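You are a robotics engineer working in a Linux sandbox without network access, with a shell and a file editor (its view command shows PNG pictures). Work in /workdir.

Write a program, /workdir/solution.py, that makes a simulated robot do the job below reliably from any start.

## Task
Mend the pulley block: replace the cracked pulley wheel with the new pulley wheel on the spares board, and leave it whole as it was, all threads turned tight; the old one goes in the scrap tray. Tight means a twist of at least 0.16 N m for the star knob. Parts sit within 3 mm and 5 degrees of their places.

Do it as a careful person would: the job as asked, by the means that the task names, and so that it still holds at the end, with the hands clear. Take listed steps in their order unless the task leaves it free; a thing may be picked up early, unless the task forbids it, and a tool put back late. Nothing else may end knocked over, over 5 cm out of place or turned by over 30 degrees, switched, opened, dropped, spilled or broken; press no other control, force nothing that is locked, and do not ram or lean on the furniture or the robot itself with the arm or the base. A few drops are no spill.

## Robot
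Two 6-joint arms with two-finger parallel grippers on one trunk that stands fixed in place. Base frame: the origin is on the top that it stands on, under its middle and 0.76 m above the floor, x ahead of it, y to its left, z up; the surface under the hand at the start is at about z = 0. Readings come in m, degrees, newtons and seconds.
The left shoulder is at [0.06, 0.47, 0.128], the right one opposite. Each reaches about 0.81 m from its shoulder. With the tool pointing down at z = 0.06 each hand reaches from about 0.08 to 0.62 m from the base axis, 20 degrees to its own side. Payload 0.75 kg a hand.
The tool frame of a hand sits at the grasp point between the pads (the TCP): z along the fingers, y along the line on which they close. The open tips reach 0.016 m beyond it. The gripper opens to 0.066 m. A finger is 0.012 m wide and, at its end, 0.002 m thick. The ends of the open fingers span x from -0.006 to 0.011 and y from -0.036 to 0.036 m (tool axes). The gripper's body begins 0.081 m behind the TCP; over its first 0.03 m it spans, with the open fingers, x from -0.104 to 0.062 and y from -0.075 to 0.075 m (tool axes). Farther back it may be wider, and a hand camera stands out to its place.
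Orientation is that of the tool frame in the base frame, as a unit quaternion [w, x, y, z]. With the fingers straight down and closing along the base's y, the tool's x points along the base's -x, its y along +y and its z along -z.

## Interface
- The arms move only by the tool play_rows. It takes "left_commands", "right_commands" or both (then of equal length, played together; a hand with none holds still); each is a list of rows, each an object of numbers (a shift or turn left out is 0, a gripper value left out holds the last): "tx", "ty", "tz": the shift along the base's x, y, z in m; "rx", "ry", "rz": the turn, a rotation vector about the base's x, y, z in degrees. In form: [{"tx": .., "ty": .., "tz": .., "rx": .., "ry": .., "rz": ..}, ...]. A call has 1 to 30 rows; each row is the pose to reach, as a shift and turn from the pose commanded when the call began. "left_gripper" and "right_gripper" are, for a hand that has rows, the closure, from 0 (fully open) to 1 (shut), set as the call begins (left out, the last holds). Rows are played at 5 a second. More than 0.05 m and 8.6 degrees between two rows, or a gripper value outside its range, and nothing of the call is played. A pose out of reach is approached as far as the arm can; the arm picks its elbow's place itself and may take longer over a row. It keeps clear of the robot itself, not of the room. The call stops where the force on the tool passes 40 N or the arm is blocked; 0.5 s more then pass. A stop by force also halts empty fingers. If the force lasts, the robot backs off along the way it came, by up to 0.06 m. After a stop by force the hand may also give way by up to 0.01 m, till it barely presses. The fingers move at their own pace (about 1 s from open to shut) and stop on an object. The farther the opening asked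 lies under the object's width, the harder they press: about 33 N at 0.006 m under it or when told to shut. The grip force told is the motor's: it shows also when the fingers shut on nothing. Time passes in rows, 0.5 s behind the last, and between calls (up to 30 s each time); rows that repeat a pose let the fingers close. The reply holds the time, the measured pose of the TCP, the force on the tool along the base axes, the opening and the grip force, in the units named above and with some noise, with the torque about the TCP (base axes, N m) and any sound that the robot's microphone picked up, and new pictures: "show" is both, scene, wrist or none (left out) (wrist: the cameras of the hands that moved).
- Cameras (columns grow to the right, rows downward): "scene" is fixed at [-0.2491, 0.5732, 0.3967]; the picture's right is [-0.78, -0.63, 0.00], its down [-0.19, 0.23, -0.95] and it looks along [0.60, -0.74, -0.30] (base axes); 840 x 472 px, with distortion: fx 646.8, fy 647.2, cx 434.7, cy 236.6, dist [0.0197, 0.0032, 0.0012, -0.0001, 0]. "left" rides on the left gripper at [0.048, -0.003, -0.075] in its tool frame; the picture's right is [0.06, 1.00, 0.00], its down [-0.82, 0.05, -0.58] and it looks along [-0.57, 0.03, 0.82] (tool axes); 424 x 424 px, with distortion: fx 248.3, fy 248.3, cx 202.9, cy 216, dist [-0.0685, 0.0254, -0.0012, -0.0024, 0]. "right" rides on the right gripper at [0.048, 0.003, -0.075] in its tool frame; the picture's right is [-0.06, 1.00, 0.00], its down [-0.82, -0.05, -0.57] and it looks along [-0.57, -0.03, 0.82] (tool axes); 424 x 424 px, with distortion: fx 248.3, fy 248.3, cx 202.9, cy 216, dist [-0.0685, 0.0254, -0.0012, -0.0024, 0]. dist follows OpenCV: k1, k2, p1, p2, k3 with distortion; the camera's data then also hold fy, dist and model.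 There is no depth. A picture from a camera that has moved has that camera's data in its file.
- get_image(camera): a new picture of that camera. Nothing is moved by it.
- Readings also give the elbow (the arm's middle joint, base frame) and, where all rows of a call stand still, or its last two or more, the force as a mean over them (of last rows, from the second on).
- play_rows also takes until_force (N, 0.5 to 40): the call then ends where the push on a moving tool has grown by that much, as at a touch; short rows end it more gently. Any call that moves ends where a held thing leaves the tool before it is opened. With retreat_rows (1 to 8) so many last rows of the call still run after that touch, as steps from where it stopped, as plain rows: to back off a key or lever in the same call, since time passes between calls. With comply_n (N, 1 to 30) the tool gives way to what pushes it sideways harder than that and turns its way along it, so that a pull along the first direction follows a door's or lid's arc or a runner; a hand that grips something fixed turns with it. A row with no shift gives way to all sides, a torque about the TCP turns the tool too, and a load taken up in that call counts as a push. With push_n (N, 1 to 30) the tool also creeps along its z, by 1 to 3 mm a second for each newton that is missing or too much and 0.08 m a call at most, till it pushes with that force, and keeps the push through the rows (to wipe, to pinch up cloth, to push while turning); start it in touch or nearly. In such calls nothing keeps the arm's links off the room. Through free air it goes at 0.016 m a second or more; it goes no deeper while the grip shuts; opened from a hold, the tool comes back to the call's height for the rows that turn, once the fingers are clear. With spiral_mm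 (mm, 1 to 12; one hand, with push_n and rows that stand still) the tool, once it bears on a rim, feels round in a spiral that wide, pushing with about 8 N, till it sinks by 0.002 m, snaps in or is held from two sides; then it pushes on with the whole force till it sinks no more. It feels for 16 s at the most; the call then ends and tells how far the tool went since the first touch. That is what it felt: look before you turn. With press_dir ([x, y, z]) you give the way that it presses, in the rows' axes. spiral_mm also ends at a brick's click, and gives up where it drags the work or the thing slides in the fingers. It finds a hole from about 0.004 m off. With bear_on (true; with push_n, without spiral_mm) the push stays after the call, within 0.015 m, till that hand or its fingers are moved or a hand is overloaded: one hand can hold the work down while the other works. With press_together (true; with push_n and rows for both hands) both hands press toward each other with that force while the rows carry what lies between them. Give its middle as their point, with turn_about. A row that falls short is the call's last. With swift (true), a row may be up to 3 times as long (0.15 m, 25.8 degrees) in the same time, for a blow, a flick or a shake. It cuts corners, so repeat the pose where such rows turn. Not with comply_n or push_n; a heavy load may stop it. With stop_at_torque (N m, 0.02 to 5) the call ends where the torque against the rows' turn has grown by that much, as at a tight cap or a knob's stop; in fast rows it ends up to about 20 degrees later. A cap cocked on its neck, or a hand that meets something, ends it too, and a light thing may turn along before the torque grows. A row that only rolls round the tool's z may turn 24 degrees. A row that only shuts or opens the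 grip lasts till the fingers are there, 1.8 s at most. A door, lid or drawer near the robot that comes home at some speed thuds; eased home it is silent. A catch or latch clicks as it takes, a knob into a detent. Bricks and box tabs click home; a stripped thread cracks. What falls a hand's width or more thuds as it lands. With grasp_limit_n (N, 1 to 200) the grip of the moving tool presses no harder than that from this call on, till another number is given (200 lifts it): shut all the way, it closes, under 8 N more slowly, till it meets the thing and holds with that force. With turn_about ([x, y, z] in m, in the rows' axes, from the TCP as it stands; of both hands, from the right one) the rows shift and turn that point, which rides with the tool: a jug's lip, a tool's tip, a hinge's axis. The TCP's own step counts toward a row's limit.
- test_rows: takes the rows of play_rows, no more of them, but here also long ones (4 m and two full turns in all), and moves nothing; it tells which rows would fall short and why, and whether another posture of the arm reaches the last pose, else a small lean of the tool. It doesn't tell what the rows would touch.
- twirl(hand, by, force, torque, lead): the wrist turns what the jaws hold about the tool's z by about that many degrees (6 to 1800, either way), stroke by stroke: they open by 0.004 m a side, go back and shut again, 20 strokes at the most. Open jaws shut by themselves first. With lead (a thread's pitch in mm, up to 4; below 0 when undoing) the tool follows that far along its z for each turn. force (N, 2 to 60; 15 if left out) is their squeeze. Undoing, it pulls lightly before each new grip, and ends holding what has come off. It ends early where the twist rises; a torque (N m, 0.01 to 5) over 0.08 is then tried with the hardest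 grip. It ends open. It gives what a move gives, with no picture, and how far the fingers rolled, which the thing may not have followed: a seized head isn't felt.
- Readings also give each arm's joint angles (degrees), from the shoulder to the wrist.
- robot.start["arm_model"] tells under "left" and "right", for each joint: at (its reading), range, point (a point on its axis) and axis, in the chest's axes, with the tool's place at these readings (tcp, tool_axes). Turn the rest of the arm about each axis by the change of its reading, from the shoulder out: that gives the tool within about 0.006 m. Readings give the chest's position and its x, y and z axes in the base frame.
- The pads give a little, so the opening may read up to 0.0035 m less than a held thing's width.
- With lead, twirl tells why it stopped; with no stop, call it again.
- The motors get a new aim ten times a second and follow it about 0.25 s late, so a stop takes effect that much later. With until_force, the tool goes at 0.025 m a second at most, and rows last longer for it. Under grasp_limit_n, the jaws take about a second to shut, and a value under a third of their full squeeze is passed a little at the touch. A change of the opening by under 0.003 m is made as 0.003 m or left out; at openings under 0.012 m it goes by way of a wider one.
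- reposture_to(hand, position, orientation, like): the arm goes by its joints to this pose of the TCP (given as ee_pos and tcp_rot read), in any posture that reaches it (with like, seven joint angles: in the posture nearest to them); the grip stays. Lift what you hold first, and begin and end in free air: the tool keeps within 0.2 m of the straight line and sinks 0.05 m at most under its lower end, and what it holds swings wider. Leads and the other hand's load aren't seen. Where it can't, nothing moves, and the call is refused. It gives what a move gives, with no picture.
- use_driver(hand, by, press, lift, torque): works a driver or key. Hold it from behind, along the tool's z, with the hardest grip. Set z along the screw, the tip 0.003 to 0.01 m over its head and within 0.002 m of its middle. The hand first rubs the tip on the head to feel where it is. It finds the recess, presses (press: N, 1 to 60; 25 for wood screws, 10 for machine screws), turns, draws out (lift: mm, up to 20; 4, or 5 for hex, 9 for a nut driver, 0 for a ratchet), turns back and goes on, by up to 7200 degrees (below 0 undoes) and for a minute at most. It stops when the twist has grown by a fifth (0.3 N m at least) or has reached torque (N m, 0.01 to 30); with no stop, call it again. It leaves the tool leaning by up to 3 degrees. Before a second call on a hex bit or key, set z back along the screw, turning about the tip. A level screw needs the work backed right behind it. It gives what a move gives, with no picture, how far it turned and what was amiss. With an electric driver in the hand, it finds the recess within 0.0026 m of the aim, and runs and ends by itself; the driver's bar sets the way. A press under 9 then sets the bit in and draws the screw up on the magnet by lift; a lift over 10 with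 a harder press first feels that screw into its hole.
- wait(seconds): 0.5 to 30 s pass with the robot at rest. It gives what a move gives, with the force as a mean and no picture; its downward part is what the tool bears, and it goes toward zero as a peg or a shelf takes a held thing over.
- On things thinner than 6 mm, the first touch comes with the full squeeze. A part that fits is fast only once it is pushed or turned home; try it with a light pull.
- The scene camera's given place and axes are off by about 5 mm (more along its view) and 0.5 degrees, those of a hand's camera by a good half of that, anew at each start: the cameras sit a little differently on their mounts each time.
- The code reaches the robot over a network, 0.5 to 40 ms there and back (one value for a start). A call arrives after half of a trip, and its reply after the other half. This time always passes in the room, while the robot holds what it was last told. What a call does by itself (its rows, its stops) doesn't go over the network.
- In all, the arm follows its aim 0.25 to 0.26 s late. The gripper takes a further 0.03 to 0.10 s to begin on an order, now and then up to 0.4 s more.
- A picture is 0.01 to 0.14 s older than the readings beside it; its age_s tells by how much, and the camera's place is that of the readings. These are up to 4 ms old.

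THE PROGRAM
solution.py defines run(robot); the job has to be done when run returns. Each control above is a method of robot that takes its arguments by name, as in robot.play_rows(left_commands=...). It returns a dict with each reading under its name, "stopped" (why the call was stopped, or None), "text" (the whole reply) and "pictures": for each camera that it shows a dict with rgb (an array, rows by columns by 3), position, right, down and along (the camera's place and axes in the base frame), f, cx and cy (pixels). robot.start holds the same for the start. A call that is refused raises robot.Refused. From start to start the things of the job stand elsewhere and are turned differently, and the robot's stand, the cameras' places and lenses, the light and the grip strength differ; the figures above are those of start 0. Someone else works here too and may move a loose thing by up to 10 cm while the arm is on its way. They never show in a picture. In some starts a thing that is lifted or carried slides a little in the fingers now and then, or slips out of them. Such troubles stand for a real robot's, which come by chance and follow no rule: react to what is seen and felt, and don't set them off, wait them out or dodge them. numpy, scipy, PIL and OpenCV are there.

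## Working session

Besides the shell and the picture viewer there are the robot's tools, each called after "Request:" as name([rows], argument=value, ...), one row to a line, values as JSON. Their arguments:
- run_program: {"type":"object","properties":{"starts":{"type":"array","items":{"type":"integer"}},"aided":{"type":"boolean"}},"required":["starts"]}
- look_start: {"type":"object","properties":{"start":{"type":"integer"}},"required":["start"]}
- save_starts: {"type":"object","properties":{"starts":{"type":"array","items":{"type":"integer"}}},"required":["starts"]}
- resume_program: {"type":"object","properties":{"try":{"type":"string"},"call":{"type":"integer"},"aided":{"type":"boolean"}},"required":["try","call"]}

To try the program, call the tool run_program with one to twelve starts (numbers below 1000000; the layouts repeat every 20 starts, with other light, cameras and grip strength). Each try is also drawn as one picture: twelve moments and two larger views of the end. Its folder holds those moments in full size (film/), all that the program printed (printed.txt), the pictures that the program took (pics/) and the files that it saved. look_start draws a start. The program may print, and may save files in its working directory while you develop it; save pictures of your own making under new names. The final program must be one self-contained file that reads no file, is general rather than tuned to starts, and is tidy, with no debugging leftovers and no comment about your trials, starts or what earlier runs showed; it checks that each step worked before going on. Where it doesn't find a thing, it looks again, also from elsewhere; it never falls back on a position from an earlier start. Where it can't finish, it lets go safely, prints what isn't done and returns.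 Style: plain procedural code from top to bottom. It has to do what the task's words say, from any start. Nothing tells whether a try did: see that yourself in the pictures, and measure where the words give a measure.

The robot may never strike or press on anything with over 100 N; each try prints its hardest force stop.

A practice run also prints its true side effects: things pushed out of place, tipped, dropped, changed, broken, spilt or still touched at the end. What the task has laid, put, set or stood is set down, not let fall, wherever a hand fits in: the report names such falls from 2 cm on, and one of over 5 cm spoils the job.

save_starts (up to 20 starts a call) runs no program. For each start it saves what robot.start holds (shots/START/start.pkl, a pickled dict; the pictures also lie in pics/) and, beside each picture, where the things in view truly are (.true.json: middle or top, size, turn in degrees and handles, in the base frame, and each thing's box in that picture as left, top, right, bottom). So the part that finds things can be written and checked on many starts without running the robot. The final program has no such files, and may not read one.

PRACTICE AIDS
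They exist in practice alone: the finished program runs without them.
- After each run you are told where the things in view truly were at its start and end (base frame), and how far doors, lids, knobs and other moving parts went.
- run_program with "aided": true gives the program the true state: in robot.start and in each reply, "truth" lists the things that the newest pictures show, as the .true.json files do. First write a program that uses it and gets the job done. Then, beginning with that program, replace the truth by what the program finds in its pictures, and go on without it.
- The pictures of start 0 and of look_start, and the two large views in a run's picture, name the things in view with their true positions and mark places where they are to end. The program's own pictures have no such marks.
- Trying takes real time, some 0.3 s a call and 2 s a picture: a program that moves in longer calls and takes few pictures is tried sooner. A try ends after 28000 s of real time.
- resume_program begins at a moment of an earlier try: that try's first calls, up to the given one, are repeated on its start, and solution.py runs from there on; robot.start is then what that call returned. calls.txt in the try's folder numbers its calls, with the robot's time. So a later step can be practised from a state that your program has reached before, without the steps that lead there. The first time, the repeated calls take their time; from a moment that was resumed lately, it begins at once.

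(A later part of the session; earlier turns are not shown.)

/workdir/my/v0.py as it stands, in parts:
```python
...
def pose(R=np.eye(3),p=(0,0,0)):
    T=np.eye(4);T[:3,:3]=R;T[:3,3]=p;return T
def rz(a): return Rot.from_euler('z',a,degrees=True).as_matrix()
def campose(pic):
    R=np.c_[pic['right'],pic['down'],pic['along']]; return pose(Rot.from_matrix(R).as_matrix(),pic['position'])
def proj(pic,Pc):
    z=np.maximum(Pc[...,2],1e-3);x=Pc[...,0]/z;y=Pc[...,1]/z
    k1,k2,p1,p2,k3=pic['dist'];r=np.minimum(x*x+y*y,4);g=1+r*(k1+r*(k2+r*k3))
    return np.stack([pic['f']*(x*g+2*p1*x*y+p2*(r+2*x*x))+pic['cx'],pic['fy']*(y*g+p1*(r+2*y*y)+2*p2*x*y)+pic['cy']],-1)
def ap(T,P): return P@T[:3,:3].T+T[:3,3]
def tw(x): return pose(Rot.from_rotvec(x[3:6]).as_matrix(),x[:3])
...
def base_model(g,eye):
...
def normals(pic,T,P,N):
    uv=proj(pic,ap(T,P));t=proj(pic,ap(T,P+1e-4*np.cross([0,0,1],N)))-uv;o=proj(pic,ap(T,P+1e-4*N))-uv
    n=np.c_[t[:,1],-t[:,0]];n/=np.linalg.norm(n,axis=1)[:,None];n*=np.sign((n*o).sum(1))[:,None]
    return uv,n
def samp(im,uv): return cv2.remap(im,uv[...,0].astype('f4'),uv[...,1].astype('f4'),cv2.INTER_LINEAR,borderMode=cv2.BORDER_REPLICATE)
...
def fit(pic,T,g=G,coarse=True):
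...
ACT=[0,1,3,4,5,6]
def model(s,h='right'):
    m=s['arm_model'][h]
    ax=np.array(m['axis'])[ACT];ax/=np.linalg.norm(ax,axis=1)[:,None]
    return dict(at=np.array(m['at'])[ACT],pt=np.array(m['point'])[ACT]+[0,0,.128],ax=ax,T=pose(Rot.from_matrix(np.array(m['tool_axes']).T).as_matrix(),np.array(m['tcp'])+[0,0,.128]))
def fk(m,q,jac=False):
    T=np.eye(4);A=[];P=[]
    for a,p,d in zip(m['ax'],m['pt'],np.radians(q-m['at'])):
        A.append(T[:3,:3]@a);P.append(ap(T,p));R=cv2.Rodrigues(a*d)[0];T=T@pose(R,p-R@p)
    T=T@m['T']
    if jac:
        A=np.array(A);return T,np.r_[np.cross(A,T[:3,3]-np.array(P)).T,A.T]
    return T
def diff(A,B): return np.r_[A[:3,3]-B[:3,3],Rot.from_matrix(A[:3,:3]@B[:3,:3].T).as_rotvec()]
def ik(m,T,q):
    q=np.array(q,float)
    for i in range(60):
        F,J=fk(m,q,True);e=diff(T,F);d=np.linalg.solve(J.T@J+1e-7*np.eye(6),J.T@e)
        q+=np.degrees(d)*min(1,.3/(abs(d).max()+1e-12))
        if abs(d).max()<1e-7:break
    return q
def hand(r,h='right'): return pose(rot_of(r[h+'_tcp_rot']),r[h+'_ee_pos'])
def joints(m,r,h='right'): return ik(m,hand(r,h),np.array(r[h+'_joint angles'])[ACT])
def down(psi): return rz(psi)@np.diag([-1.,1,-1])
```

Request:
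run_program(starts=[0,4], aided=true)

```text
start 0: the program ran to its end; ended at 181 s after 97 calls; force stops 0; side effects: none; picture: runs/003_start0/film.png
truly, at the start (base frame, m): pulley bracket middle [0.221, -0.063, 0.038], turned -81.0 degrees; pulley wheel middle [0.212, -0.014, 0.031], turned -81.0 degrees; nylon washer middle [0.212, -0.014, 0.062], turned -81.0 degrees; pulley wheel middle [0.275, -0.379, 0.019], turned -87.0 degrees; nylon washer middle [0.229, -0.113, 0.062], turned -81.0 degrees; cover plate middle [0.221, -0.063, 0.054], turned -81.0 degrees; star knob middle [0.212, -0.014, 0.079], turned -81.0 degrees; star knob middle [0.229, -0.113, 0.079], turned -81.0 degrees; cracked pulley wheel middle [0.229, -0.113, 0.031], turned -81.0 degrees; scrap top [0.291, 0.169, 0.004], turned -89.0 degrees; scrap tray middle [0.291, 0.169, 0.016], turned -89.0 degrees; spares board middle [0.297, -0.343, 0.011], turned -96.0 degrees; pulley block leaflet middle [0.564, -0.145, 0.133], turned -96.0 degrees; table box left latch middle [0.337, -0.477, 0.119], turned to 148.0 degrees (shut 0.0, open 150.0); tee shirt middle [0.536, 0.41, 0.022], its own corners (two of the hem, then the upper outer ends) [[0.791, 0.296, 0.003], [0.791, 0.458, 0.009], [0.446, 0.505, 0.035], [0.435, 0.303, 0.046]], the middle of its top edge [0.315, 0.414, 0.008], 34% lying open
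truly, at the end (base frame, m): pulley bracket middle [0.221, -0.063, 0.038], turned -81.0 degrees; pulley wheel middle [0.212, -0.014, 0.031], turned -81.0 degrees; nylon washer middle [0.212, -0.014, 0.062], turned -81.0 degrees; pulley wheel middle [0.275, -0.379, 0.019], turned -87.0 degrees; nylon washer middle [0.229, -0.113, 0.062], turned -81.0 degrees; cover plate middle [0.221, -0.063, 0.054], turned -81.0 degrees; star knob middle [0.212, -0.014, 0.079], turned -81.0 degrees; star knob middle [0.229, -0.113, 0.079], turned -81.0 degrees; cracked pulley wheel middle [0.229, -0.113, 0.031], turned -81.0 degrees; scrap top [0.291, 0.169, 0.004], turned -89.0 degrees; spares board middle [0.297, -0.343, 0.011], turned -96.0 degrees; table box left latch middle [0.337, -0.477, 0.119], turned to 148.0 degrees (shut 0.0, open 150.0); tee shirt middle [0.536, 0.41, 0.022], its own corners (two of the hem, then the upper outer ends) [[0.791, 0.296, 0.003], [0.791, 0.458, 0.009], [0.446, 0.505, 0.035], [0.435, 0.303, 0.046]], the middle of its top edge [0.315, 0.414, 0.008], 34% lying open; pulley block leaflet middle [0.564, -0.145, 0.133], turned -96.0 degrees; scrap tray middle [0.291, 0.169, 0.016], turned -89.0 degrees; shorts middle [0.539, 0.609, 0.01], its own corners (two of the hem, then the upper outer ends) [[0.277, 0.706, 0.002], [0.327, 0.475, 0.002], [0.792, 0.538, 0.014], [0.737, 0.736, 0.002]], the middle of its top edge [0.772, 0.619, 0.006], 49% lying open
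truly, parts that move: table box left latch turns from 0 (shut) to 150 (open) degrees: 148 at the start, 148 to 148 on the way, 148 at the end

start 4: the program ran to its end; ended at 183 s after 97 calls; force stops 0; side effects: none; picture: runs/003_start4/film.png
truly, at the start (base frame, m): pulley bracket middle [0.388, -0.184, 0.038], turned -103.0 degrees; pulley wheel middle [0.399, -0.135, 0.031], turned -103.0 degrees; nylon washer middle [0.399, -0.135, 0.062], turned -103.0 degrees; pulley wheel middle [0.375, -0.456, 0.019], turned 115.0 degrees; nylon washer middle [0.376, -0.233, 0.062], turned -103.0 degrees; cover plate middle [0.388, -0.184, 0.054], turned -103.0 degrees; star knob middle [0.399, -0.135, 0.079], turned -103.0 degrees; star knob middle [0.376, -0.233, 0.079], turned -103.0 degrees; cracked pulley wheel middle [0.376, -0.233, 0.031], turned -103.0 degrees; scrap top [0.275, 0.108, 0.004], turned -90.0 degrees; scrap tray middle [0.275, 0.108, 0.016], turned -90.0 degrees; table box left latch middle [0.337, -0.527, 0.119], turned to 148.0 degrees (shut 0.0, open 150.0); spares board middle [0.351, -0.415, 0.011], turned -99.0 degrees; pulley block leaflet middle [0.59, -0.085, 0.133], turned -85.0 degrees
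truly, at the end (base frame, m): pulley bracket middle [0.388, -0.184, 0.038], turned -103.0 degrees; pulley wheel middle [0.399, -0.135, 0.031], turned -103.0 degrees; nylon washer middle [0.399, -0.135, 0.062], turned -103.0 degrees; pulley wheel middle [0.375, -0.456, 0.019], turned 115.0 degrees; nylon washer middle [0.376, -0.233, 0.062], turned -103.0 degrees; cover plate middle [0.388, -0.184, 0.054], turned -103.0 degrees; star knob middle [0.399, -0.135, 0.079], turned -103.0 degrees; star knob middle [0.376, -0.233, 0.079], turned -103.0 degrees; cracked pulley wheel middle [0.376, -0.233, 0.031], turned -103.0 degrees; scrap top [0.275, 0.108, 0.004], turned -90.0 degrees; spares board middle [0.351, -0.415, 0.011], turned -99.0 degrees; table box left latch middle [0.337, -0.527, 0.119], turned to 148.0 degrees (shut 0.0, open 150.0); pulley block leaflet middle [0.59, -0.085, 0.133], turned -85.0 degrees; tee shirt middle [0.536, 0.36, 0.022], its own corners (two of the hem, then the upper outer ends) [[0.791, 0.246, 0.003], [0.791, 0.408, 0.009], [0.446, 0.455, 0.035], [0.435, 0.253, 0.046]], the middle of its top edge [0.315, 0.364, 0.008], 34% lying open; storage box middle [0.34, -0.7, 0.08], turned -89.0 degrees; scrap tray middle [0.275, 0.108, 0.016], turned -90.0 degrees
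truly, parts that move: table box left latch turns from 0 (shut) to 150 (open) degrees: 148 at the start, 148 to 148 on the way, 148 at the end
```

```bash
cd /workdir && cat > my/a2.py <<'EOF'
import sys;sys.path.insert(0,'my')
from v0 import *
import matplotlib
EOF
python3 -c "import matplotlib; print(matplotlib.__version__)"; cat > my/a2.py <<'EOF'
import sys;sys.path.insert(0,'my')
from v0 import *
np.set_printoptions(precision=2,suppress=True,linewidth=200)
s,log=pickle.load(open(sys.argv[1]+'/log.pkl','rb'));m=model(s)
q0=log[1]['cmd'];k=0
for r in log:
    if r['tag'] in ('ramp','wait','z'):
        k+=1
        q=joints(m,r);T,J=fk(m,q,True);tau=J.T@np.r_[r.get('right_mean force',r['right_ft_force']),r['right_moment']]
        if r['tag']!='ramp' or k%int(sys.argv[2])==0: print(r['tag'],'%.1f'%(r['cmd']-q0)[0],'q',q-q0,'e',r['cmd']-q,'tau',tau)
print(q-np.array(r['right_joint angles'])[ACT])
EOF
python3 my/a2.py runs/003_start0 2; python3 my/a2.py runs/003_start4 4 | grep ramp
```

```text
ramp 0.4 q [-0.37 -0.08 -0.69  1.61  1.3  -0.53] e [ 0.77  0.48  0.29 -1.01 -0.7   1.13] tau [-0.14 -0.56  0.55 -0.15  0.62 -0.03]
ramp 0.8 q [ 0.06  0.22 -0.74  2.21  1.83  0.08] e [ 0.74  0.58 -0.06 -1.01 -0.63  1.12] tau [-0.06  0.52  2.7  -0.2   1.35 -0.02]
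ramp 1.2 q [ 0.58  0.88 -1.26  2.75  2.6   0.96] e [ 0.62  0.32  0.06 -0.95 -0.8   0.84] tau [-0.16  0.46  2.91 -0.22  1.76 -0.02]
ramp 1.6 q [ 0.87  1.18 -1.47  3.3   3.06  1.45] e [ 0.73  0.42 -0.13 -0.9  -0.66  0.95] tau [-0.05  0.64  3.23 -0.23  1.73 -0.03]
ramp 1.2 q [ 0.65  1.18 -1.49  2.82  2.74  1.18] e [ 0.55  0.02  0.29 -1.02 -0.94  0.62] tau [ 0.13 -0.35  0.18 -0.01  0.56 -0.01]
ramp 0.8 q [ 0.34  1.18 -1.29  2.67  2.12  0.4 ] e [ 0.46 -0.38  0.49 -1.47 -0.92  0.8 ] tau [ 0.05 -0.76 -2.19  0.17 -0.87  0.02]
ramp 0.4 q [ 0.05  1.19 -1.24  2.    1.9   0.28] e [ 0.35 -0.79  0.84 -1.4  -1.3   0.32] tau [ 0.18 -0.45 -1.72  0.21 -0.73  0.07]
ramp 0.0 q [-0.29  1.17 -0.65  1.09  1.22 -0.34] e [ 0.29 -1.17  0.65 -1.09 -1.22  0.34] tau [ 0.27  0.08 -2.23  0.27 -1.35  0.02]
ramp -0.4 q [-0.76  1.11 -0.35  0.64  0.73 -1.02] e [ 0.36 -1.51  0.75 -1.24 -1.33  0.42] tau [ 0.11 -0.1  -2.72  0.16 -1.69  0.03]
ramp -0.8 q [-1.26  0.8   0.13  0.11 -0.02 -1.95] e [ 0.46 -1.6   0.67 -1.31 -1.18  0.75] tau [ 0.23  0.37 -2.91  0.19 -1.98  0.06]
ramp -1.2 q [-1.71  0.5   0.41 -0.5  -0.44 -2.54] e [ 0.51 -1.7   0.79 -1.3  -1.36  0.74] tau [ 0.24  0.09 -3.3   0.22 -2.13  0.05]
ramp -1.6 q [-2.09  0.02  0.95 -0.92 -1.25 -3.05] e [ 0.49 -1.62  0.65 -1.48 -1.15  0.65] tau [ 0.28  0.01 -3.49  0.2  -2.2   0.05]
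ramp -1.2 q [-1.86 -0.19  1.08 -0.69 -1.21 -2.97] e [ 0.66 -1.01  0.12 -1.11 -0.59  1.17] tau [-0.22  1.24  0.57 -0.2  -0.48 -0.08]
ramp -0.8 q [-1.5  -0.19  1.   -0.12 -0.78 -2.29] e [ 0.7  -0.61 -0.2  -1.08 -0.42  1.09] tau [-0.3   1.25  1.27 -0.26  0.02 -0.01]
ramp -0.4 q [-0.99 -0.21  0.7   0.6  -0.05 -1.56] e [ 0.59 -0.19 -0.3  -1.2  -0.55  0.96] tau [-0.09  1.4   1.98 -0.1   0.41  0.02]
ramp 0.0 q [-0.39 -0.19  0.07  0.79  0.75 -0.61] e [ 0.39  0.19 -0.07 -0.79 -0.75  0.61] tau [-0.22  0.88  2.79 -0.23  1.33 -0.02]
ramp 0.4 q [-0.35  0.05 -0.41  1.6   1.25 -0.19] e [ 0.75  0.35  0.01 -1.   -0.65  0.79] tau [-0.25  0.58  3.28 -0.31  1.75 -0.04]
ramp 0.8 q [ 0.34  0.31 -0.73  1.87  1.82  0.27] e [ 0.46  0.49 -0.07 -0.67 -0.62  0.93] tau [-0.15  0.31  2.43 -0.23  1.41 -0.06]
ramp 1.2 q [ 0.75  0.72 -1.04  2.6   2.46  1.  ] e [ 0.45  0.48 -0.16 -0.8  -0.66  0.8 ] tau [-0.14  0.81  3.45 -0.27  1.74 -0.04]
ramp 1.6 q [ 0.9   1.1  -1.53  3.33  3.29  1.48] e [ 0.7   0.5  -0.07 -0.93 -0.89  0.92] tau [-0.07  0.7   3.44 -0.28  1.81 -0.04]
wait 1.6 q [ 0.95  1.26 -1.72  3.33  3.33  1.54] e [ 0.65  0.34  0.12 -0.93 -0.93  0.86] tau [-0.07  0.57  3.02 -0.26  1.66 -0.05]
wait 1.6 q [ 0.99  1.31 -1.81  3.33  3.37  1.57] e [ 0.61  0.29  0.21 -0.93 -0.97  0.83] tau [-0.05  0.22  2.18 -0.19  1.27 -0.05]
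wait 1.6 q [ 1.01  1.4  -2.    3.22  3.5   1.47] e [ 0.59  0.2   0.4  -0.82 -1.1   0.93] tau [-0.07  0.07  1.64 -0.15  1.01 -0.06]
z 0.0 q [ -0.48  -0.32 -10.12   1.32  12.7   -0.18] e [ 0.48 -1.72  0.25 -1.32 -0.79  0.17] tau [ 0.2   2.03  1.07  0.16 -0.6   0.02]
z 0.0 q [-0.52 -0.35 -9.15  1.31 11.29 -0.24] e [ 0.52 -1.54  1.   -1.31 -1.24  0.23] tau [ 0.14 -0.17 -3.08  0.18 -1.88  0.01]
z 0.0 q [-0.62 -0.38 -7.31  1.14  9.29 -0.52] e [ 0.62 -1.31  0.8  -1.14 -1.1   0.51] tau [ 0.05 -0.31 -3.16  0.14 -1.87  0.02]
z 0.0 q [-0.57 -0.44 -5.62  1.11  7.55 -0.51] e [ 0.57 -0.97  0.68 -1.11 -1.2   0.5 ] tau [-0.1  -0.34 -2.88  0.09 -1.63  0.04]
z 0.0 q [-0.6  -0.41 -4.08  1.17  5.72 -0.57] e [ 0.6  -0.67  0.63 -1.17 -1.2   0.57] tau [-0.02 -0.62 -2.69  0.12 -1.33  0.02]
z 0.0 q [-0.59 -0.37 -2.65  1.09  3.93 -0.74] e [ 0.59 -0.31  0.63 -1.09 -1.22  0.73] tau [-0.08 -0.91 -2.21  0.11 -0.86  0.04]
z 0.0 q [-0.56 -0.37 -1.29  1.09  2.09 -0.74] e [ 0.56  0.13  0.63 -1.09 -1.19  0.74] tau [-0.09 -1.06 -1.58  0.03 -0.34  0.03]
z -0.0 q [-0.55 -0.35  0.29  1.09  0.03 -0.77] e [ 0.55  0.61  0.35 -1.09 -0.92  0.77] tau [-0.15 -1.4  -1.17 -0.03  0.14  0.06]
z 0.0 q [-0.56 -0.36 -0.33  1.12  1.24 -0.77] e [ 0.56  0.12 -0.33 -1.12 -0.34  0.77] tau [0.07 0.9  2.99 0.06 1.36 0.01]
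z 0.0 q [-0.6  -0.35 -2.03  1.09  3.29 -0.76] e [ 0.6  -0.34  0.01 -1.09 -0.58  0.76] tau [-0.15  1.22  2.69 -0.06  1.01  0.01]
z 0.0 q [-0.51 -0.28 -3.25  1.01  5.05 -0.72] e [ 0.51 -0.79 -0.19 -1.01 -0.53  0.72] tau [ 0.01  1.58  1.99  0.01  0.3  -0.02]
[ 10.51  13.65 -17.9   -0.02   4.21  10.27]
ramp 0.8 q [ 0.27  0.56 -0.36  2.09  1.44  0.38] e [ 0.53  0.24 -0.44 -0.89 -0.24  0.82] tau [-0.    0.68  3.29 -0.13  1.73 -0.02]
ramp 1.6 q [ 1.21  1.38 -1.26  2.95  2.87  1.97] e [ 0.39  0.22 -0.34 -0.55 -0.47  0.43] tau [-0.03  1.13  4.2  -0.28  2.12 -0.05]
ramp 0.8 q [ 0.55  1.37 -1.03  2.09  1.76  0.67] e [ 0.25 -0.57  0.23 -0.89 -0.56  0.53] tau [ 0.14 -1.1  -3.    0.18 -1.3   0.02]
ramp 0.0 q [-0.28  1.31 -0.35  1.    0.8  -0.63] e [ 0.28 -1.31  0.35 -1.   -0.8   0.63] tau [ 0.19 -0.62 -3.64  0.14 -1.99  0.03]
ramp -0.8 q [-0.97  0.7   0.69 -0.4  -0.72 -1.77] e [ 0.17 -1.5   0.11 -0.8  -0.48  0.57] tau [ 0.14 -0.55 -4.01  0.11 -2.77  0.03]
ramp -1.6 q [-1.94  0.09  1.08 -1.3  -1.49 -3.12] e [ 0.34 -1.69  0.52 -1.1  -0.91  0.72] tau [ 0.27  0.17 -2.96  0.12 -1.91  0.05]
ramp -0.8 q [-1.43  0.01  1.09 -0.25 -0.89 -2.02] e [ 0.63 -0.81 -0.29 -0.95 -0.31  0.82] tau [-0.18  0.91  0.64 -0.13 -0.28 -0.06]
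ramp 0.0 q [-0.39 -0.01  0.49  0.44  0.33 -0.6 ] e [ 0.39  0.01 -0.49 -0.44 -0.33  0.6 ] tau [-0.12  1.19  3.31 -0.19  1.52 -0.04]
ramp 0.8 q [ 0.4   0.51 -0.27  1.62  1.52  0.31] e [ 0.4   0.29 -0.53 -0.42 -0.32  0.89] tau [-0.17  0.92  3.71 -0.27  1.87 -0.05]
ramp 1.6 q [ 1.15  1.3  -1.11  2.82  2.46  1.51] e [ 0.45  0.3  -0.49 -0.42 -0.06  0.89] tau [ 0.02  0.81  3.43 -0.18  1.76 -0.06]Traceback (most recent call last):
  File "<string>", line 1, in <module>
    import matplotlib; print(matplotlib.__version__)
    ^^^^^^^^^^^^^^^^^
ModuleNotFoundError: No module named 'matplotlib'
```

```bash
cd /workdir && cat > my/a3.py <<'EOF'
import sys;sys.path.insert(0,'my')
from v0 import *
np.set_printoptions(precision=2,suppress=True,linewidth=200)
for run,B in (('003_start0',pose(rz(99),[.2207,-.0633,0])),('003_start4',pose(rz(77),[.3877,-.184,0]))):
    s,log=pickle.load(open('runs/'+run+'/log.pkl','rb'));m=model(s)
    D=[];E=None
    for r in log:
        if 'right' not in r['pictures'] or r['tag']=='grip':continue
        pic=r['pictures']['right'];C=campose(pic);H=hand(r)
        X=np.linalg.inv(H)@C
        if E is None: T,d=fit(pic,np.linalg.inv(C)@B)
        else:
            Hp=pose(E[1]@H[:3,:3],H[:3,3]+E[0]);T,d=fit(pic,np.linalg.inv(Hp@X)@B,coarse=False)
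        Ht=B@np.linalg.inv(T)@np.linalg.inv(X)
        if E is None:E=(Ht[:3,3]-H[:3,3],Ht[:3,:3]@H[:3,:3].T)
        D.append(dict(pic=pic,T=T,d=d,q=joints(m,r),H=H,X=X,tag=r['tag'],cmd=r['cmd'],err=diff(Ht,H)))
    pickle.dump((m,B,D),open('my/'+run+'.pkl','wb'))
    for x in D[:26:1 if run[-1]=='0' else 100]: print(x['tag'],x['d']['ok'].sum(),np.median(abs(x['d']['res'])).round(2),x['err'][:3]*1000,np.degrees(x['err'][3:]))
    print(np.std([x['X'][:3,3] for x in D],0)*1000,np.mean([x['X'][:3,3] for x in D],0)*1000)
EOF
python3 my/a3.py; python3 -c "
import sys;sys.path.insert(0,'my')
from v0 import *
s,log=pickle.load(open('runs/003_start0/log.pkl','rb'))
g=[r for r in log if r['tag']=='grip']
print([(r['right_finger_gap'],r['right_finger_force']) for r in g])
ims=[cv2.resize(r['pictures']['right']['rgb'][100:300,60:360,::-1],None,fx=1.6,fy=1.6,interpolation=cv2.INTER_CUBIC) for r in g]
cv2.imwrite('my/z.png',np.vstack([np.hstack([ims[0],ims[3]]),np.hstack([ims[5],ims[7]])]))
"
```

```text
 168 0.1 [ 6.24 -1.04  3.  ] [-2.08 -0.14  2.72]
ramp 168 0.12 [ 4.68 -0.78  3.16] [-2.11 -0.79  2.76]
ramp 169 0.11 [ 2.44 -1.66  3.02] [-1.8  -1.73  2.77]
ramp 170 0.12 [ 3.78 -1.12  2.97] [-1.87 -1.23  2.78]
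ramp 164 0.11 [ 3.18 -1.47  2.94] [-1.69 -1.46  2.81]
ramp 169 0.12 [ 4.32 -1.03  3.19] [-1.91 -1.01  2.81]
ramp 168 0.11 [ 3.67 -1.62  2.98] [-1.85 -1.23  2.78]
ramp 168 0.14 [ 4.14 -1.22  3.12] [-1.96 -1.07  2.79]
ramp 169 0.11 [ 5.66 -0.58  3.12] [-2.13 -0.26  2.77]
ramp 169 0.11 [ 5.52 -0.88  3.09] [-2.09 -0.33  2.77]
ramp 164 0.09 [ 6.8  -0.85  2.87] [-2.14  0.31  2.74]
ramp 164 0.11 [ 6.1  -0.62  2.98] [-2.19  0.07  2.71]
ramp 163 0.13 [ 6.93 -0.97  2.56] [-2.19  0.48  2.69]
ramp 164 0.11 [ 6.5  -0.76  2.66] [-2.19  0.26  2.73]
ramp 165 0.1 [ 6.54 -0.74  2.94] [-2.19  0.18  2.73]
ramp 169 0.14 [ 5.79 -0.9   2.91] [-2.09 -0.15  2.76]
ramp 168 0.1 [ 6.11 -0.76  3.14] [-2.07 -0.21  2.74]
ramp 168 0.11 [ 5.23 -1.11  3.15] [-2.02 -0.57  2.76]
ramp 168 0.11 [ 4.17 -1.07  3.15] [-1.98 -0.97  2.77]
ramp 171 0.09 [ 3.25 -1.56  3.  ] [-1.76 -1.45  2.79]
ramp 162 0.11 [ 3.42 -1.66  2.93] [-1.78 -1.43  2.79]
z 167 0.09 [ 5.64 -1.21  2.73] [-1.94 -0.4   2.5 ]
z 169 0.11 [ 5.1  -1.31  2.88] [-1.95 -0.59  2.51]
z 169 0.13 [ 7.87 -1.27  2.63] [-1.98  0.32  2.56]
z 169 0.13 [ 7.4  -0.87  2.85] [-2.07  0.17  2.61]
z 168 0.12 [ 6.81 -1.04  2.87] [-2.05 -0.05  2.64]
[0.29 0.41 0.16] [ 48.45   2.86 -75.95]
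 145 0.08 [-4.02  5.75  0.11] [3.32 2.08 1.05]
[0.3  0.57 0.18] [ 48.56   3.25 -76.05]
[(0.0661, 0.1), (0.056, 0.2), (0.0461, 0.1), (0.036, 0.1), (0.0261, 0.0), (0.0171, 0.0), (0.0061, 0.1), (0.0, 25.7), (0.0655, 0.1)]
```

View /workdir/my/z.png

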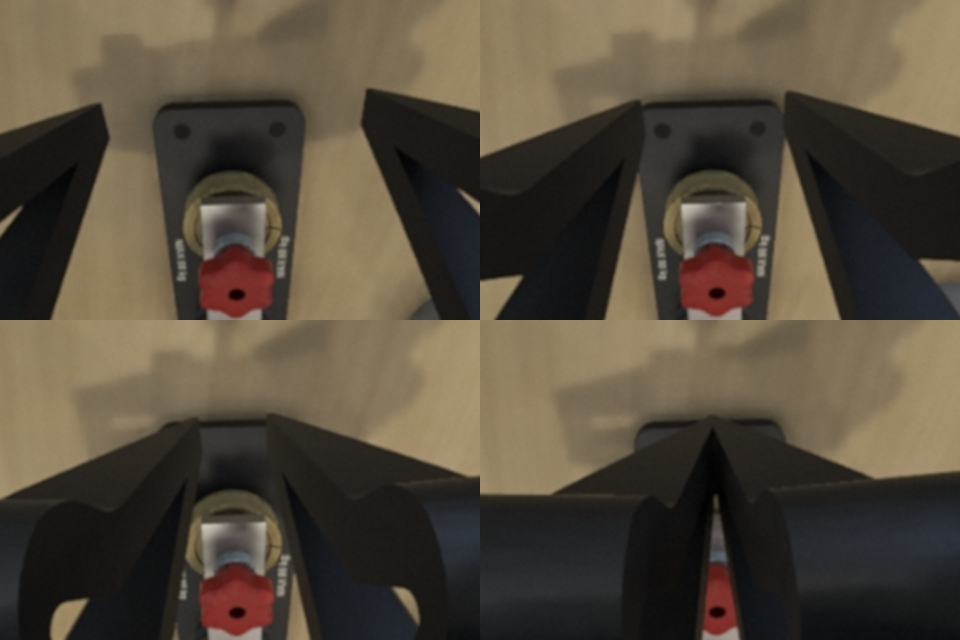

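```bash
cd /workdir && cat > my/a4.py <<'EOF'
import sys;sys.path.insert(0,'my')
from v0 import *
np.set_printoptions(precision=2,suppress=True,linewidth=200)
def circ(pic,T,c,r):
    im=pic['rgb'][...,0].astype('f4');a=np.linspace(0,2*np.pi,24,endpoint=False);N=np.c_[np.cos(a),np.sin(a),0*a];c=np.array(c)
    for rng in (8,4,2,2):
        uv,n=normals(pic,T,c+r*N,N);s=np.arange(-rng-1,rng+1.01,.25);pr=samp(im,uv[:,None]+s[None,:,None]*n[:,None])
        d=pr[:,6:]-pr[:,:-6];s=s[3:-3];j=np.clip(d.argmax(1),1,len(s)-2);i=np.arange(len(N))
        e=s[j]+.25*.5*(d[i,j-1]-d[i,j+1])/np.minimum(d[i,j-1]-2*d[i,j]+d[i,j+1],-1e-6);tg=uv+e[:,None]*n
        x=least_squares(lambda x:((proj(pic,ap(T,c+[x[0],x[1],0]+(r+x[2])*N))-tg)*n).sum(1),np.zeros(3),x_scale=.001,loss='cauchy').x
        c=c+[x[0],x[1],0];r+=x[2]
    return c,r
m,B,D=pickle.load(open('my/003_start0.pkl','rb'))
e0=D[1]['err']
for x in D[:21]:
    H=x['H'];Hp=pose(Rot.from_rotvec(e0[3:]).as_matrix()@H[:3,:3],H[:3,3]+e0[:3]);T2=np.linalg.inv(Hp@x['X'])@B
    a,r=circ(x['pic'],x['T'],[-.05,0,.092],.004);b,_=circ(x['pic'],T2,[-.05,0,.092],.004)
    h,_=circ(x['pic'],T2,[-.1012,.028,.014],.0045)
    print('vis',a[:2]*1000,'read',b[:2]*1000,h[:2]*1000,round(r*1000,2),x['q']-D[0]['q'])
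EOF
python3 my/a4.py
```

```text
vis [-49.18  -0.62] read [-48.75   0.29] [-100.76   28.08] 4.18 [0. 0. 0. 0. 0. 0.]
vis [-48.93   0.32] read [-48.93   0.32] [-100.96   28.24] 4.18 [ 0.16  0.19  0.29  0.58 -0.15  0.17]
vis [-49.11   1.72] read [-48.72   0.18] [-100.84   28.18] 4.19 [0.59 0.48 0.24 1.18 0.38 0.78]
vis [-49.19   0.79] read [-49.08   0.24] [-101.17   28.37] 4.18 [ 1.11  1.15 -0.29  1.71  1.14  1.66]
vis [-49.47   1.13] read [-49.23   0.09] [-101.36   28.21] 4.2 [ 1.4   1.44 -0.5   2.26  1.61  2.16]
vis [-49.24   0.45] read [-49.2    0.26] [-101.19   28.38] 4.23 [ 1.18  1.45 -0.52  1.78  1.29  1.88]
vis [-49.25   0.96] read [-48.67   0.21] [-100.78   28.2 ] 4.22 [ 0.87  1.45 -0.32  1.64  0.67  1.11]
vis [-49.01   0.74] read [-48.73   0.36] [-100.83   28.33] 4.23 [ 0.58  1.46 -0.27  0.96  0.44  0.98]
vis [-48.86  -0.36] read [-48.93   0.26] [-101.02   28.09] 4.22 [ 0.24  1.44  0.32  0.06 -0.23  0.37]
vis [-48.89  -0.19] read [-48.73   0.3 ] [-100.88   28.11] 4.2 [-0.23  1.38  0.63 -0.39 -0.72 -0.31]
vis [-48.97  -1.02] read [-48.66   0.29] [-100.82   28.09] 4.2 [-0.73  1.07  1.1  -0.93 -1.47 -1.24]
vis [-48.77  -0.5 ] read [-48.8    0.32] [-101.04   27.79] 4.2 [-1.18  0.77  1.38 -1.54 -1.9  -1.84]
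vis [-48.98  -1.12] read [-48.47   0.18] [-100.6    27.61] 4.18 [-1.56  0.28  1.93 -1.96 -2.7  -2.34]
vis [-48.92  -0.85] read [-48.62   0.2 ] [-100.83   27.72] 4.16 [-1.33  0.08  2.05 -1.72 -2.66 -2.26]
vis [-48.81  -0.85] read [-48.63   0.28] [-100.75   27.85] 4.15 [-0.97  0.07  1.97 -1.15 -2.23 -1.58]
vis [-48.91  -0.51] read [-48.64   0.08] [-100.86   27.95] 4.2 [-0.46  0.06  1.68 -0.43 -1.5  -0.86]
vis [-49.05  -0.54] read [-48.97   0.4 ] [-101.07   28.26] 4.18 [ 0.14  0.07  1.04 -0.25 -0.7   0.1 ]
vis [-48.99  -0.03] read [-48.66   0.29] [-100.83   28.22] 4.18 [ 0.18  0.32  0.57  0.56 -0.2   0.52]
vis [-49.     0.49] read [-48.89   0.12] [-100.96   28.06] 4.19 [0.87 0.57 0.25 0.84 0.36 0.98]
vis [-49.33   1.15] read [-49.    0.2] [-101.05   28.31] 4.18 [ 1.28  0.98 -0.06  1.57  1.    1.7 ]
vis [-49.36   1.01] read [-48.85   0.17] [-100.88   28.36] 4.23 [ 1.43  1.37 -0.55  2.3   1.84  2.19]
```

```bash
cd /workdir && cat > my/a5.py <<'EOF'
import sys;sys.path.insert(0,'my')
from v0 import *
np.set_printoptions(precision=2,suppress=True,linewidth=200)
m,B,D=pickle.load(open('my/003_start0.pkl','rb'))
s,log=pickle.load(open('runs/003_start0/log.pkl','rb'))
L=[r for r in log if 'right' in r['pictures'] and r['tag']!='grip']
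for x,r in list(zip(D,L))[::5]:
    qr=np.array(r['right_joint angles'])[ACT]
    e=diff(x['X'],D[0]['X'])
    print(x['tag'],x['X'][:3,3]*1000,np.degrees(e[3:]),'q-qr',x['q']-qr,qr,x['pic']['age_s'])
EOF
python3 my/a5.py
```

```text
 [ 48.76   3.22 -75.9 ] [0. 0. 0.] q-qr [-0.    0.07 -0.12  0.11  0.11 -0.02] [ 64.2   8.8  95.5   0.9  75.9 -35. ] 0.068
ramp [ 48.54   2.96 -75.79] [-0.06  0.05  0.02] q-qr [-0.03  0.02  0.06 -0.01 -0.01 -0.03] [ 65.4  10.3  94.8   2.8  77.3 -33.1] 0.075
ramp [ 48.41   3.03 -76.  ] [-0.07  0.05  0.01] q-qr [-0.04  0.04 -0.02  0.08 -0.06 -0.06] [ 63.5   9.9  96.5   0.   74.6 -36.2] 0.073
ramp [ 48.59   2.73 -75.95] [-0.11  0.05 -0.02] q-qr [ 0.04 -0.07  0.05 -0.02  0.    0.03] [ 63.7   9.   97.    0.6  74.5 -35.9] 0.074
ramp [ 48.32   2.86 -76.02] [-0.03  0.02 -0.05] q-qr [ 0.02  0.04  0.03  0.11  0.05 -0.03] [ 65.6  10.2  94.8   3.2  77.8 -32.8] 0.072
z [ 48.39   3.21 -76.04] [-0.04  0.12 -0.04] q-qr [-0.07  0.02 -0.02  0.05 -0.02  0.02] [ 64.2   8.7  92.3   1.1  80.3 -34.9] 0.085
z [ 48.29   2.92 -75.94] [-0.11  0.09 -0.01] q-qr [-0.07 -0.02  0.12  0.07 -0.06 -0.07] [ 64.2   8.8  94.2   1.   77.9 -35. ] 0.08
rand [ 47.65   1.74 -75.86] [-0.14 -0.01 -0.01] q-qr [-0.03  0.01 -0.02  0.05  0.03  0.01] [78.5 28.1 59.2  0.6 96.7 85.7] 0.075
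rand [ 48.26   2.35 -76.02] [-0.09  0.09 -0.03] q-qr [-0.08 -0.02  0.06 -0.04 -0.1  -0.  ] [64.1  5.3 94.3 -3.9 74.8  9.7] 0.088
rand [ 48.07   3.91 -75.83] [-0.07  0.08 -0.01] q-qr [-0.01  0.03 -0.07  0.02 -0.   -0.01] [ 59.2   8.9  79.3   7.5 100.7 -92.6] 0.082
rand [ 48.33   3.53 -76.06] [-0.12  0.04  0.  ] q-qr [ 0.03  0.01 -0.   -0.07 -0.04  0.01] [ 72.   23.1  64.4  -8.   95.4 -66. ] 0.085
rand [ 48.24   2.46 -76.22] [-0.08  0.02 -0.02] q-qr [ 0.03 -0.05  0.11  0.   -0.06  0.01] [75.2 17.1 79.7 -0.2 80.9 13.1] 0.079
rand [ 48.41   3.14 -75.97] [-0.18 -0.01  0.04] q-qr [ 0.03 -0.    0.05 -0.11  0.02  0.03] [ 67.4  15.1  85.5  -2.3  70.1 -47.9] 0.082
```

```bash
cd /workdir && cat > my/a6.py <<'EOF'
import sys;sys.path.insert(0,'my')
from v0 import *
np.set_printoptions(precision=2,suppress=True,linewidth=200)
def circ(pic,T,c,r):
    im=pic['rgb'][...,0].astype('f4');a=np.linspace(0,2*np.pi,24,endpoint=False);N=np.c_[np.cos(a),np.sin(a),0*a];c=np.array(c)
    for rng in (8,4,2,2):
        uv,n=normals(pic,T,c+r*N,N);s=np.arange(-rng-1,rng+1.01,.25);pr=samp(im,uv[:,None]+s[None,:,None]*n[:,None])
        d=pr[:,6:]-pr[:,:-6];s=s[3:-3];j=np.clip(d.argmax(1),1,len(s)-2);i=np.arange(len(N))
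        e=s[j]+.25*.5*(d[i,j-1]-d[i,j+1])/np.minimum(d[i,j-1]-2*d[i,j]+d[i,j+1],-1e-6);tg=uv+e[:,None]*n
        o=least_squares(lambda x:((proj(pic,ap(T,c+[x[0],x[1],0]+(r+x[2])*N))-tg)*n).sum(1),np.zeros(3),x_scale=.001,loss='cauchy');x=o.x
        c=c+[x[0],x[1],0];r+=x[2]
    return c,r,tg,n,N,np.abs(o.fun).mean(),np.median(d[i,j])
def grav(m,q):
    T=np.eye(4);A=[];P=[]
    for a,p,d in zip(m['ax'],m['pt'],np.radians(q-m['at'])):
        A.append(T[:3,:3]@a);P.append(ap(T,p));R=cv2.Rodrigues(a*d)[0];T=T@pose(R,p-R@p)
    T=T@m['T'];A=np.array(A);P=np.array(P)
    tq=lambda j,p:np.cross(p-P[j],[0,0,-9.81])@A[j]
    h=ap(T,np.array([0,0,-.12]));c=T[:3,0]*.01
    tc=lambda j:np.cross(c,[0,0,-9.81])@A[j]
    F=np.zeros((6,6))
    F[1,0]=tq(1,P[2])*.8+tq(1,P[4])*.5+tq(1,h)*.8
    F[2,1]=tq(2,P[4])*.5+tq(2,h)*.8
    F[3,2]=tq(3,h)*.8;F[4,3]=tq(4,h)*.8;F[3,4]=tc(3);F[4,5]=tc(4)
    return F
for run in ('003_start0','003_start4'):
  m,B,D=pickle.load(open('my/'+run+'.pkl','rb'))
  D=D[:21:4]+D[21::1]
  D=[x for x in D if x['d']['ok'].sum()>40 and np.median(abs(x['d']['res']))<.3]
  X0=pose(Rot.from_matrix(np.array([x['X'][:3,:3] for x in D])).mean().as_matrix(),[.048,.003,-.076])
  for x in D:
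    x['k']=[]
    for i,sx in enumerate((-.05,.05)):
        uv=proj(x['pic'],ap(x['T'],np.array([sx,0,.092])))
        if uv.min()<15 or uv.max()>409:continue
        o=circ(x['pic'],x['T'],[sx,0,.092],.0042)
        if abs(o[1]-.0042)<.0003 and o[5]<.3 and o[6]>15: x['k'].append((i,)+o[2:5])
  for src,opts in (('cam',''),('cam','g'),('cam','gi'),('cam','gib'),('hand','gib')):
    for x in D:
        x['Hs']=campose(x['pic'])@np.linalg.inv(X0) if src=='cam' else x['H']
        x['qs']=ik(m,x['Hs'],x['q']);x['G']=grav(m,x['qs']);x['F']=np.linalg.inv(fk(m,x['qs']))@x['Hs']
        x['P']=base_model(G,np.linalg.inv(x['T'])[:3,3])[0][x['d']['ok']]
    sig=np.r_[[5,5,.05,.02,.02,3],[3]*3,[.4]*3,[3]*6,np.array([1,1,2,2,2,2])*(1 if 'g' in opts else 1e-4),np.array([2,2,2,2,.02])*(1 if 'i' in opts else 1e-4),[1]*6,np.array([2,2,2,.5,.5,1])*(1 if 'b' in opts else 1e-4),.3]
    def f(z,split=False):
        p=z*sig;u=np.r_[[1e-3]*3,[np.pi/180]*3];Bt=B@tw(p[:6]*u);X=X0@tw(p[6:12]*u);o=[]
        for x in D:
            pic=dict(x['pic']);pic['f']+=p[24];pic['fy']+=p[25];pic['cx']+=p[26];pic['cy']+=p[27];pic['dist']=pic['dist']+[p[28],0,0,0,0]
            T=np.linalg.inv(tw(p[35:41]*u)@fk(m,x['qs']+p[12:18]+x['G']@p[18:24])@x['F']@X)@Bt;d=x['d'];ok=d['ok']
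            r=[((proj(pic,ap(T,x['P']))-d['tg'][ok])*d['n'][ok]).sum(1)+p[41]]
            for i,tg,n,N in x['k']: r.append(((proj(pic,ap(T,np.array([-.05+.1*i,0,.092])+p[29+3*i:32+3*i]*1e-3+.0042*N))-tg)*n).sum(1))
            o.append(np.concatenate(r))
        return o if split else np.r_[np.concatenate(o),z*.7]
    r=least_squares(f,np.zeros(len(sig)),loss='soft_l1',f_scale=.5,max_nfev=12);p=r.x*sig
    print(run,src,opts,len(D),'med',np.median(abs(r.fun)).round(3),'B',p[:6],'X',p[6:12],'\n   dq',p[12:18],'g',p[18:24],'in',p[24:29],'kn',p[29:35],'base',p[35:])
EOF
time python3 my/a6.py
```

```text
003_start0 cam  46 med 0.218 B [-2.95  1.8  -0.   -0.   -0.   -0.11] X [-0.9   1.66 -0.68 -0.03 -0.02 -0.05] 
   dq [-0.03  0.1  -0.27 -1.47  1.61 -2.22] g [-0.  0.  0.  0.  0. -0.] in [-0.  0. -0. -0. -0.] kn [-0.12  0.1   0.23  0.25  0.09  0.46] base [ 0.    0.    0.   -0.    0.    0.   -0.07]
003_start0 cam g 46 med 0.205 B [-2.74  1.67 -0.   -0.   -0.   -0.11] X [-0.77  1.68 -0.86 -0.05 -0.03 -0.06] 
   dq [-0.03  0.44 -0.17 -1.46  1.71 -2.23] g [-0.03 -0.07  0.    0.27  0.02  0.08] in [-0.  0. -0. -0. -0.] kn [-0.14  0.05  0.59  0.36  0.1   0.95] base [ 0.    0.    0.   -0.   -0.    0.   -0.08]
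003_start0 cam gi 46 med 0.196 B [-2.43  1.48 -0.   -0.   -0.   -0.09] X [-0.98  1.31 -0.18 -0.01 -0.05 -0.06] 
   dq [-0.01  0.52 -0.57 -1.48  1.62 -2.2 ] g [-0.04  0.05 -0.18  0.03 -0.08  0.14] in [-1.26 -0.18 -0.24 -0.64 -0.  ] kn [-0.34  0.07  0.55  0.18  0.12  0.79] base [ 0.    0.    0.   -0.   -0.    0.   -0.03]
003_start0 cam gib 46 med 0.193 B [-1.44  0.8  -0.   -0.   -0.    0.13] X [-0.99  1.16  0.07 -0.01 -0.05 -0.06] 
   dq [-0.04  0.45 -0.61 -1.47  1.59 -2.2 ] g [-0.04  0.07 -0.09  0.06 -0.08  0.15] in [-1.27 -0.28 -0.26 -0.63 -0.  ] kn [-0.26  0.04  0.64  0.22  0.09  0.84] base [ 0.09  0.25  0.11 -0.08  0.02  0.25 -0.03]
003_start0 hand gib 46 med 0.22 B [-0.85  0.51 -0.   -0.   -0.   -0.  ] X [-1.21  1.25  0.1  -0.02 -0.02 -0.04] 
   dq [-0.01  0.48 -0.84 -1.56  1.6  -2.14] g [-0.04  0.11 -0.22 -0.17  0.21  0.18] in [-1.22 -0.21 -0.18 -0.73 -0.  ] kn [-0.27  0.1   0.61  0.17  0.16  0.83] base [ 0.06  0.15  0.11 -0.08  0.05  0.16 -0.02]
003_start4 cam  47 med 0.253 B [ 0.85  0.1   0.   -0.    0.   -0.41] X [ 2.33  0.11  3.9  -0.45  0.35  0.15] 
   dq [-1.18 -0.28  0.08  3.41  0.1  -2.56] g [-0. -0. -0. -0. -0.  0.] in [-0.  0. -0. -0.  0.] kn [0.07 0.19 0.67 0.44 0.15 1.04] base [-0.   -0.   -0.    0.    0.   -0.   -0.08]
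003_start4 cam g 47 med 0.279 B [ 1.09  0.08  0.   -0.    0.   -0.59] X [ 2.88  1.53  2.5  -0.34  0.32  0.12] 
   dq [-1.32  0.12  0.29  3.54 -0.14 -2.56] g [-0.04 -0.01 -0.34 -0.63  0.63  0.52] in [-0.  0. -0. -0.  0.] kn [0.08 0.05 0.16 0.4  0.04 0.41] base [-0.   -0.   -0.    0.    0.   -0.   -0.04]
003_start4 cam gi 47 med 0.205 B [ 2.02 -0.8   0.   -0.    0.   -0.27] X [ 2.37  0.92  3.52 -0.24  0.26  0.09] 
   dq [-1.18  0.28 -0.46  3.37  0.05 -2.65] g [-0.04  0.08 -0.63 -0.43  0.57  0.33] in [-1.16 -1.2  -0.69 -1.18  0.  ] kn [-0.06  0.32  1.93 -0.    0.47  1.33] base [ 0.    0.   -0.    0.    0.   -0.    0.13]
003_start4 cam gib 47 med 0.212 B [ 0.82  0.07  0.   -0.    0.   -0.38] X [ 2.32  1.48  2.63 -0.21  0.26  0.08] 
   dq [-1.09  0.13 -0.5   3.38 -0.04 -2.65] g [-0.03  0.12 -0.87 -0.68  0.67  0.21] in [-1.07 -0.91 -0.71 -1.2   0.  ] kn [-0.3   0.14  1.81 -0.25  0.27  1.31] base [-0.02 -0.13 -0.1   0.08  0.13 -0.19  0.12]
003_start4 hand gib 47 med 0.242 B [ 1.12 -0.01  0.   -0.    0.   -0.68] X [ 2.75  1.4   2.89 -0.24  0.23  0.06] 
   dq [-1.09  0.22  0.25  3.33  0.01 -2.33] g [-0.04 -0.09 -1.33 -0.93  0.33  0.57] in [-0.45  0.43 -1.07 -1.32 -0.  ] kn [-0.23  0.06  0.46  0.4   0.15  0.72] base [-0.04 -0.17 -0.12  0.19  0.09 -0.25 -0.03]
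real	0m52.891s
user	1m3.715s
sys	0m0.210s
```

```bash
cd /workdir && cat > solution.py <<'EOF'
import sys;sys.path.insert(0,'/workdir/my')
from v0 import *
def run(robot):
    s=robot.start;m=model(s)
    log=[];S=dict(q=joints(m,s))
    robot.play_rows(left_commands=[dict(ty=0.04*k*(0.4-s['left_ee_pos'][1])/0.32,tz=0.003*k) for k in range(1,9)])
    def play(qs,tag='',**kw):
        T0=fk(m,S['q']);rows=[]
        for q in qs:
            e=diff(fk(m,q),T0);rows.append(dict(zip(('tx','ty','tz','rx','ry','rz'),map(float,np.r_[e[:3],np.degrees(e[3:])]))))
        r=robot.play_rows(right_commands=rows,**kw);S['q']=qs[-1].copy()
        r.pop('truth',None);r['cmd']=qs[-1].copy();r['tag']=tag;log.append(r);return r
    def line(q,n): return [S['q']+(q-S['q'])*(k+1)/n for k in range(n)]
    q0=ik(m,pose(down(90),[.25,-.13,.16]),S['q'])
    play(line(q0,20))
    rng=np.random.default_rng(0);band=np.array([.22,1,.45,.25,.3,.2])
    for tag,amps in (('fast',[2*(-1)**k*(1-k/14) for k in range(14)]),('fast3',[3.5*(-1)**k*(1-k/20) for k in range(20)]),('slow',[1.6*(-1)**(k//2)*(1-(k//2)/10) for k in range(16)])):
        for i in range(8):
            play(line(q0+rng.normal(size=6)*1.5,3))
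            play(line(q0,2)+[q0+a*band for a in amps]+[q0],tag)
    d=np.array([1,1,-1,1,1,1.])
    for n in (2,6,20):
        for i in range(8):
            play(line(q0-d*(3+rng.uniform(size=6)),3))
            play(line(q0,n)+[q0],'uni%d'%n)
    for i in range(8):
        play(line(q0-d*(3+rng.uniform(size=6)),3))
        play(line(q0-d*.6,3)+[q0-d*.6*(1-k/10) for k in range(11)],'ease')
    for k in range(40): play([q0+d*.05*k],'tiny')
    pickle.dump((s,log),open('log.pkl','wb'))
EOF
cat > my/a7.py <<'EOF'
import sys;sys.path.insert(0,'my')
from v0 import *
np.set_printoptions(precision=2,suppress=True,linewidth=250)
s,log=pickle.load(open(sys.argv[1]+'/log.pkl','rb'));m=model(s)
for tag in ('fast','fast3','slow','uni2','uni6','uni20','ease'):
    L=[r for r in log if r['tag']==tag];e=np.array([r['cmd']-joints(m,r) for r in L])
    print(tag,'mean',e.mean(0),'sd',e.std(0),'pos sd',np.std([r['right_ee_pos'] for r in L],0)*1000)
L=[r for r in log if r['tag']=='tiny'];print(np.round(100*(np.array([joints(m,r) for r in L])-joints(m,L[0])).T).astype(int))
EOF
```

```text
(no output)
```

Request:
run_program(starts=[7])

```text
start 7: the program crashed; ended at 48 s after 20 calls; force stops 0; side effects: none; picture: runs/004_start7/film.png
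truly, at the start (base frame, m): pulley bracket middle [0.253, -0.234, 0.038], turned -109.0 degrees; brass spacer middle [0.27, -0.187, 0.046], turned -109.0 degrees; pulley wheel middle [0.27, -0.187, 0.031], turned -109.0 degrees; nylon washer middle [0.27, -0.187, 0.062], turned -109.0 degrees; brass spacer middle [0.237, -0.281, 0.046], turned -109.0 degrees; pulley wheel middle [0.289, -0.507, 0.017], turned 156.0 degrees; nylon washer middle [0.237, -0.281, 0.062], turned -109.0 degrees; cover plate middle [0.253, -0.234, 0.054], turned -109.0 degrees; star knob middle [0.27, -0.187, 0.079], turned -109.0 degrees; star knob middle [0.237, -0.281, 0.079], turned -109.0 degrees; cracked pulley wheel middle [0.237, -0.281, 0.031], turned -109.0 degrees; table box left latch middle [0.337, -0.577, 0.119], turned to 148.0 degrees (shut 0.0, open 150.0); spares board middle [0.296, -0.436, 0.011], turned -91.0 degrees; shorts middle [0.539, 0.509, 0.01], its own corners (two of the hem, then the upper outer ends) [[0.277, 0.606, 0.002], [0.327, 0.375, 0.002], [0.792, 0.438, 0.014], [0.737, 0.636, 0.002]], the middle of its top edge [0.772, 0.52, 0.006], 49% lying open; sports vest middle [0.52, 0.607, 0.037], its own corners (two of the hem, then the upper outer ends) [[0.314, 0.647, 0.002], [0.743, 0.584, 0.009], [0.613, 0.615, 0.041], [0.388, 0.648, 0.04]], the middle of its top edge [0.496, 0.621, 0.072], 30% lying open; tee shirt middle [0.536, 0.31, 0.022], its own corners (two of the hem, then the upper outer ends) [[0.791, 0.196, 0.003], [0.79, 0.359, 0.009], [0.446, 0.405, 0.035], [0.435, 0.203, 0.046]], the middle of its top edge [0.315, 0.314, 0.008], 34% lying open
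truly, at the end (base frame, m): pulley bracket middle [0.253, -0.234, 0.038], turned -109.0 degrees; brass spacer middle [0.27, -0.187, 0.046], turned -109.0 degrees; pulley wheel middle [0.27, -0.187, 0.031], turned -109.0 degrees; nylon washer middle [0.27, -0.187, 0.062], turned -109.0 degrees; brass spacer middle [0.237, -0.281, 0.046], turned -109.0 degrees; pulley wheel middle [0.289, -0.507, 0.017], turned 156.0 degrees; nylon washer middle [0.237, -0.281, 0.062], turned -109.0 degrees; cover plate middle [0.253, -0.234, 0.054], turned -109.0 degrees; star knob middle [0.27, -0.187, 0.079], turned -109.0 degrees; star knob middle [0.237, -0.281, 0.079], turned -109.0 degrees; cracked pulley wheel middle [0.237, -0.281, 0.031], turned -109.0 degrees; scrap top [0.328, 0.001, 0.004], turned -89.0 degrees; scrap tray middle [0.328, 0.001, 0.016], turned -89.0 degrees; tee shirt middle [0.536, 0.31, 0.022], its own corners (two of the hem, then the upper outer ends) [[0.791, 0.196, 0.003], [0.79, 0.359, 0.009], [0.446, 0.405, 0.035], [0.435, 0.203, 0.046]], the middle of its top edge [0.315, 0.314, 0.008], 34% lying open; shorts middle [0.539, 0.509, 0.01], its own corners (two of the hem, then the upper outer ends) [[0.277, 0.606, 0.002], [0.327, 0.375, 0.002], [0.792, 0.438, 0.014], [0.737, 0.636, 0.002]], the middle of its top edge [0.772, 0.52, 0.006], 49% lying open; pulley block leaflet middle [0.577, -0.184, 0.133], turned -106.0 degrees
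truly, parts that move: table box left latch turns from 0 (shut) to 150 (open) degrees: 148 at the start, 148 to 148 on the way, 148 at the end
Traceback (most recent call last):
  File "solution.py", line 20, in run
    play(line(q0,2)+[q0+a*band for a in amps]+[q0],tag)
    ~~~~^^^^^^^^^^^^^^^^^^^^^^^^^^^^^^^^^^^^^^^^^^^^^^^
  File "solution.py", line 11, in play
    r=robot.play_rows(right_commands=rows,**kw);S['q']=qs[-1].copy()
Refused: row 4 steps farther than a row can; nothing moved
```

```bash
cd /workdir && python3 my/a7.py runs/004_start7
```

```text
Traceback (most recent call last):
  File "/workdir/my/a7.py", line 4, in <module>
    s,log=pickle.load(open(sys.argv[1]+'/log.pkl','rb'));m=model(s)
                      ~~~~^^^^^^^^^^^^^^^^^^^^^^^^^^^^^
FileNotFoundError: [Errno 2] No such file or directory: 'runs/004_start7/log.pkl'
```

```bash
cd /workdir && sed -i 's/3.5\*(-1)/2.5*(-1)/' solution.py
```

```text
(no output)
```

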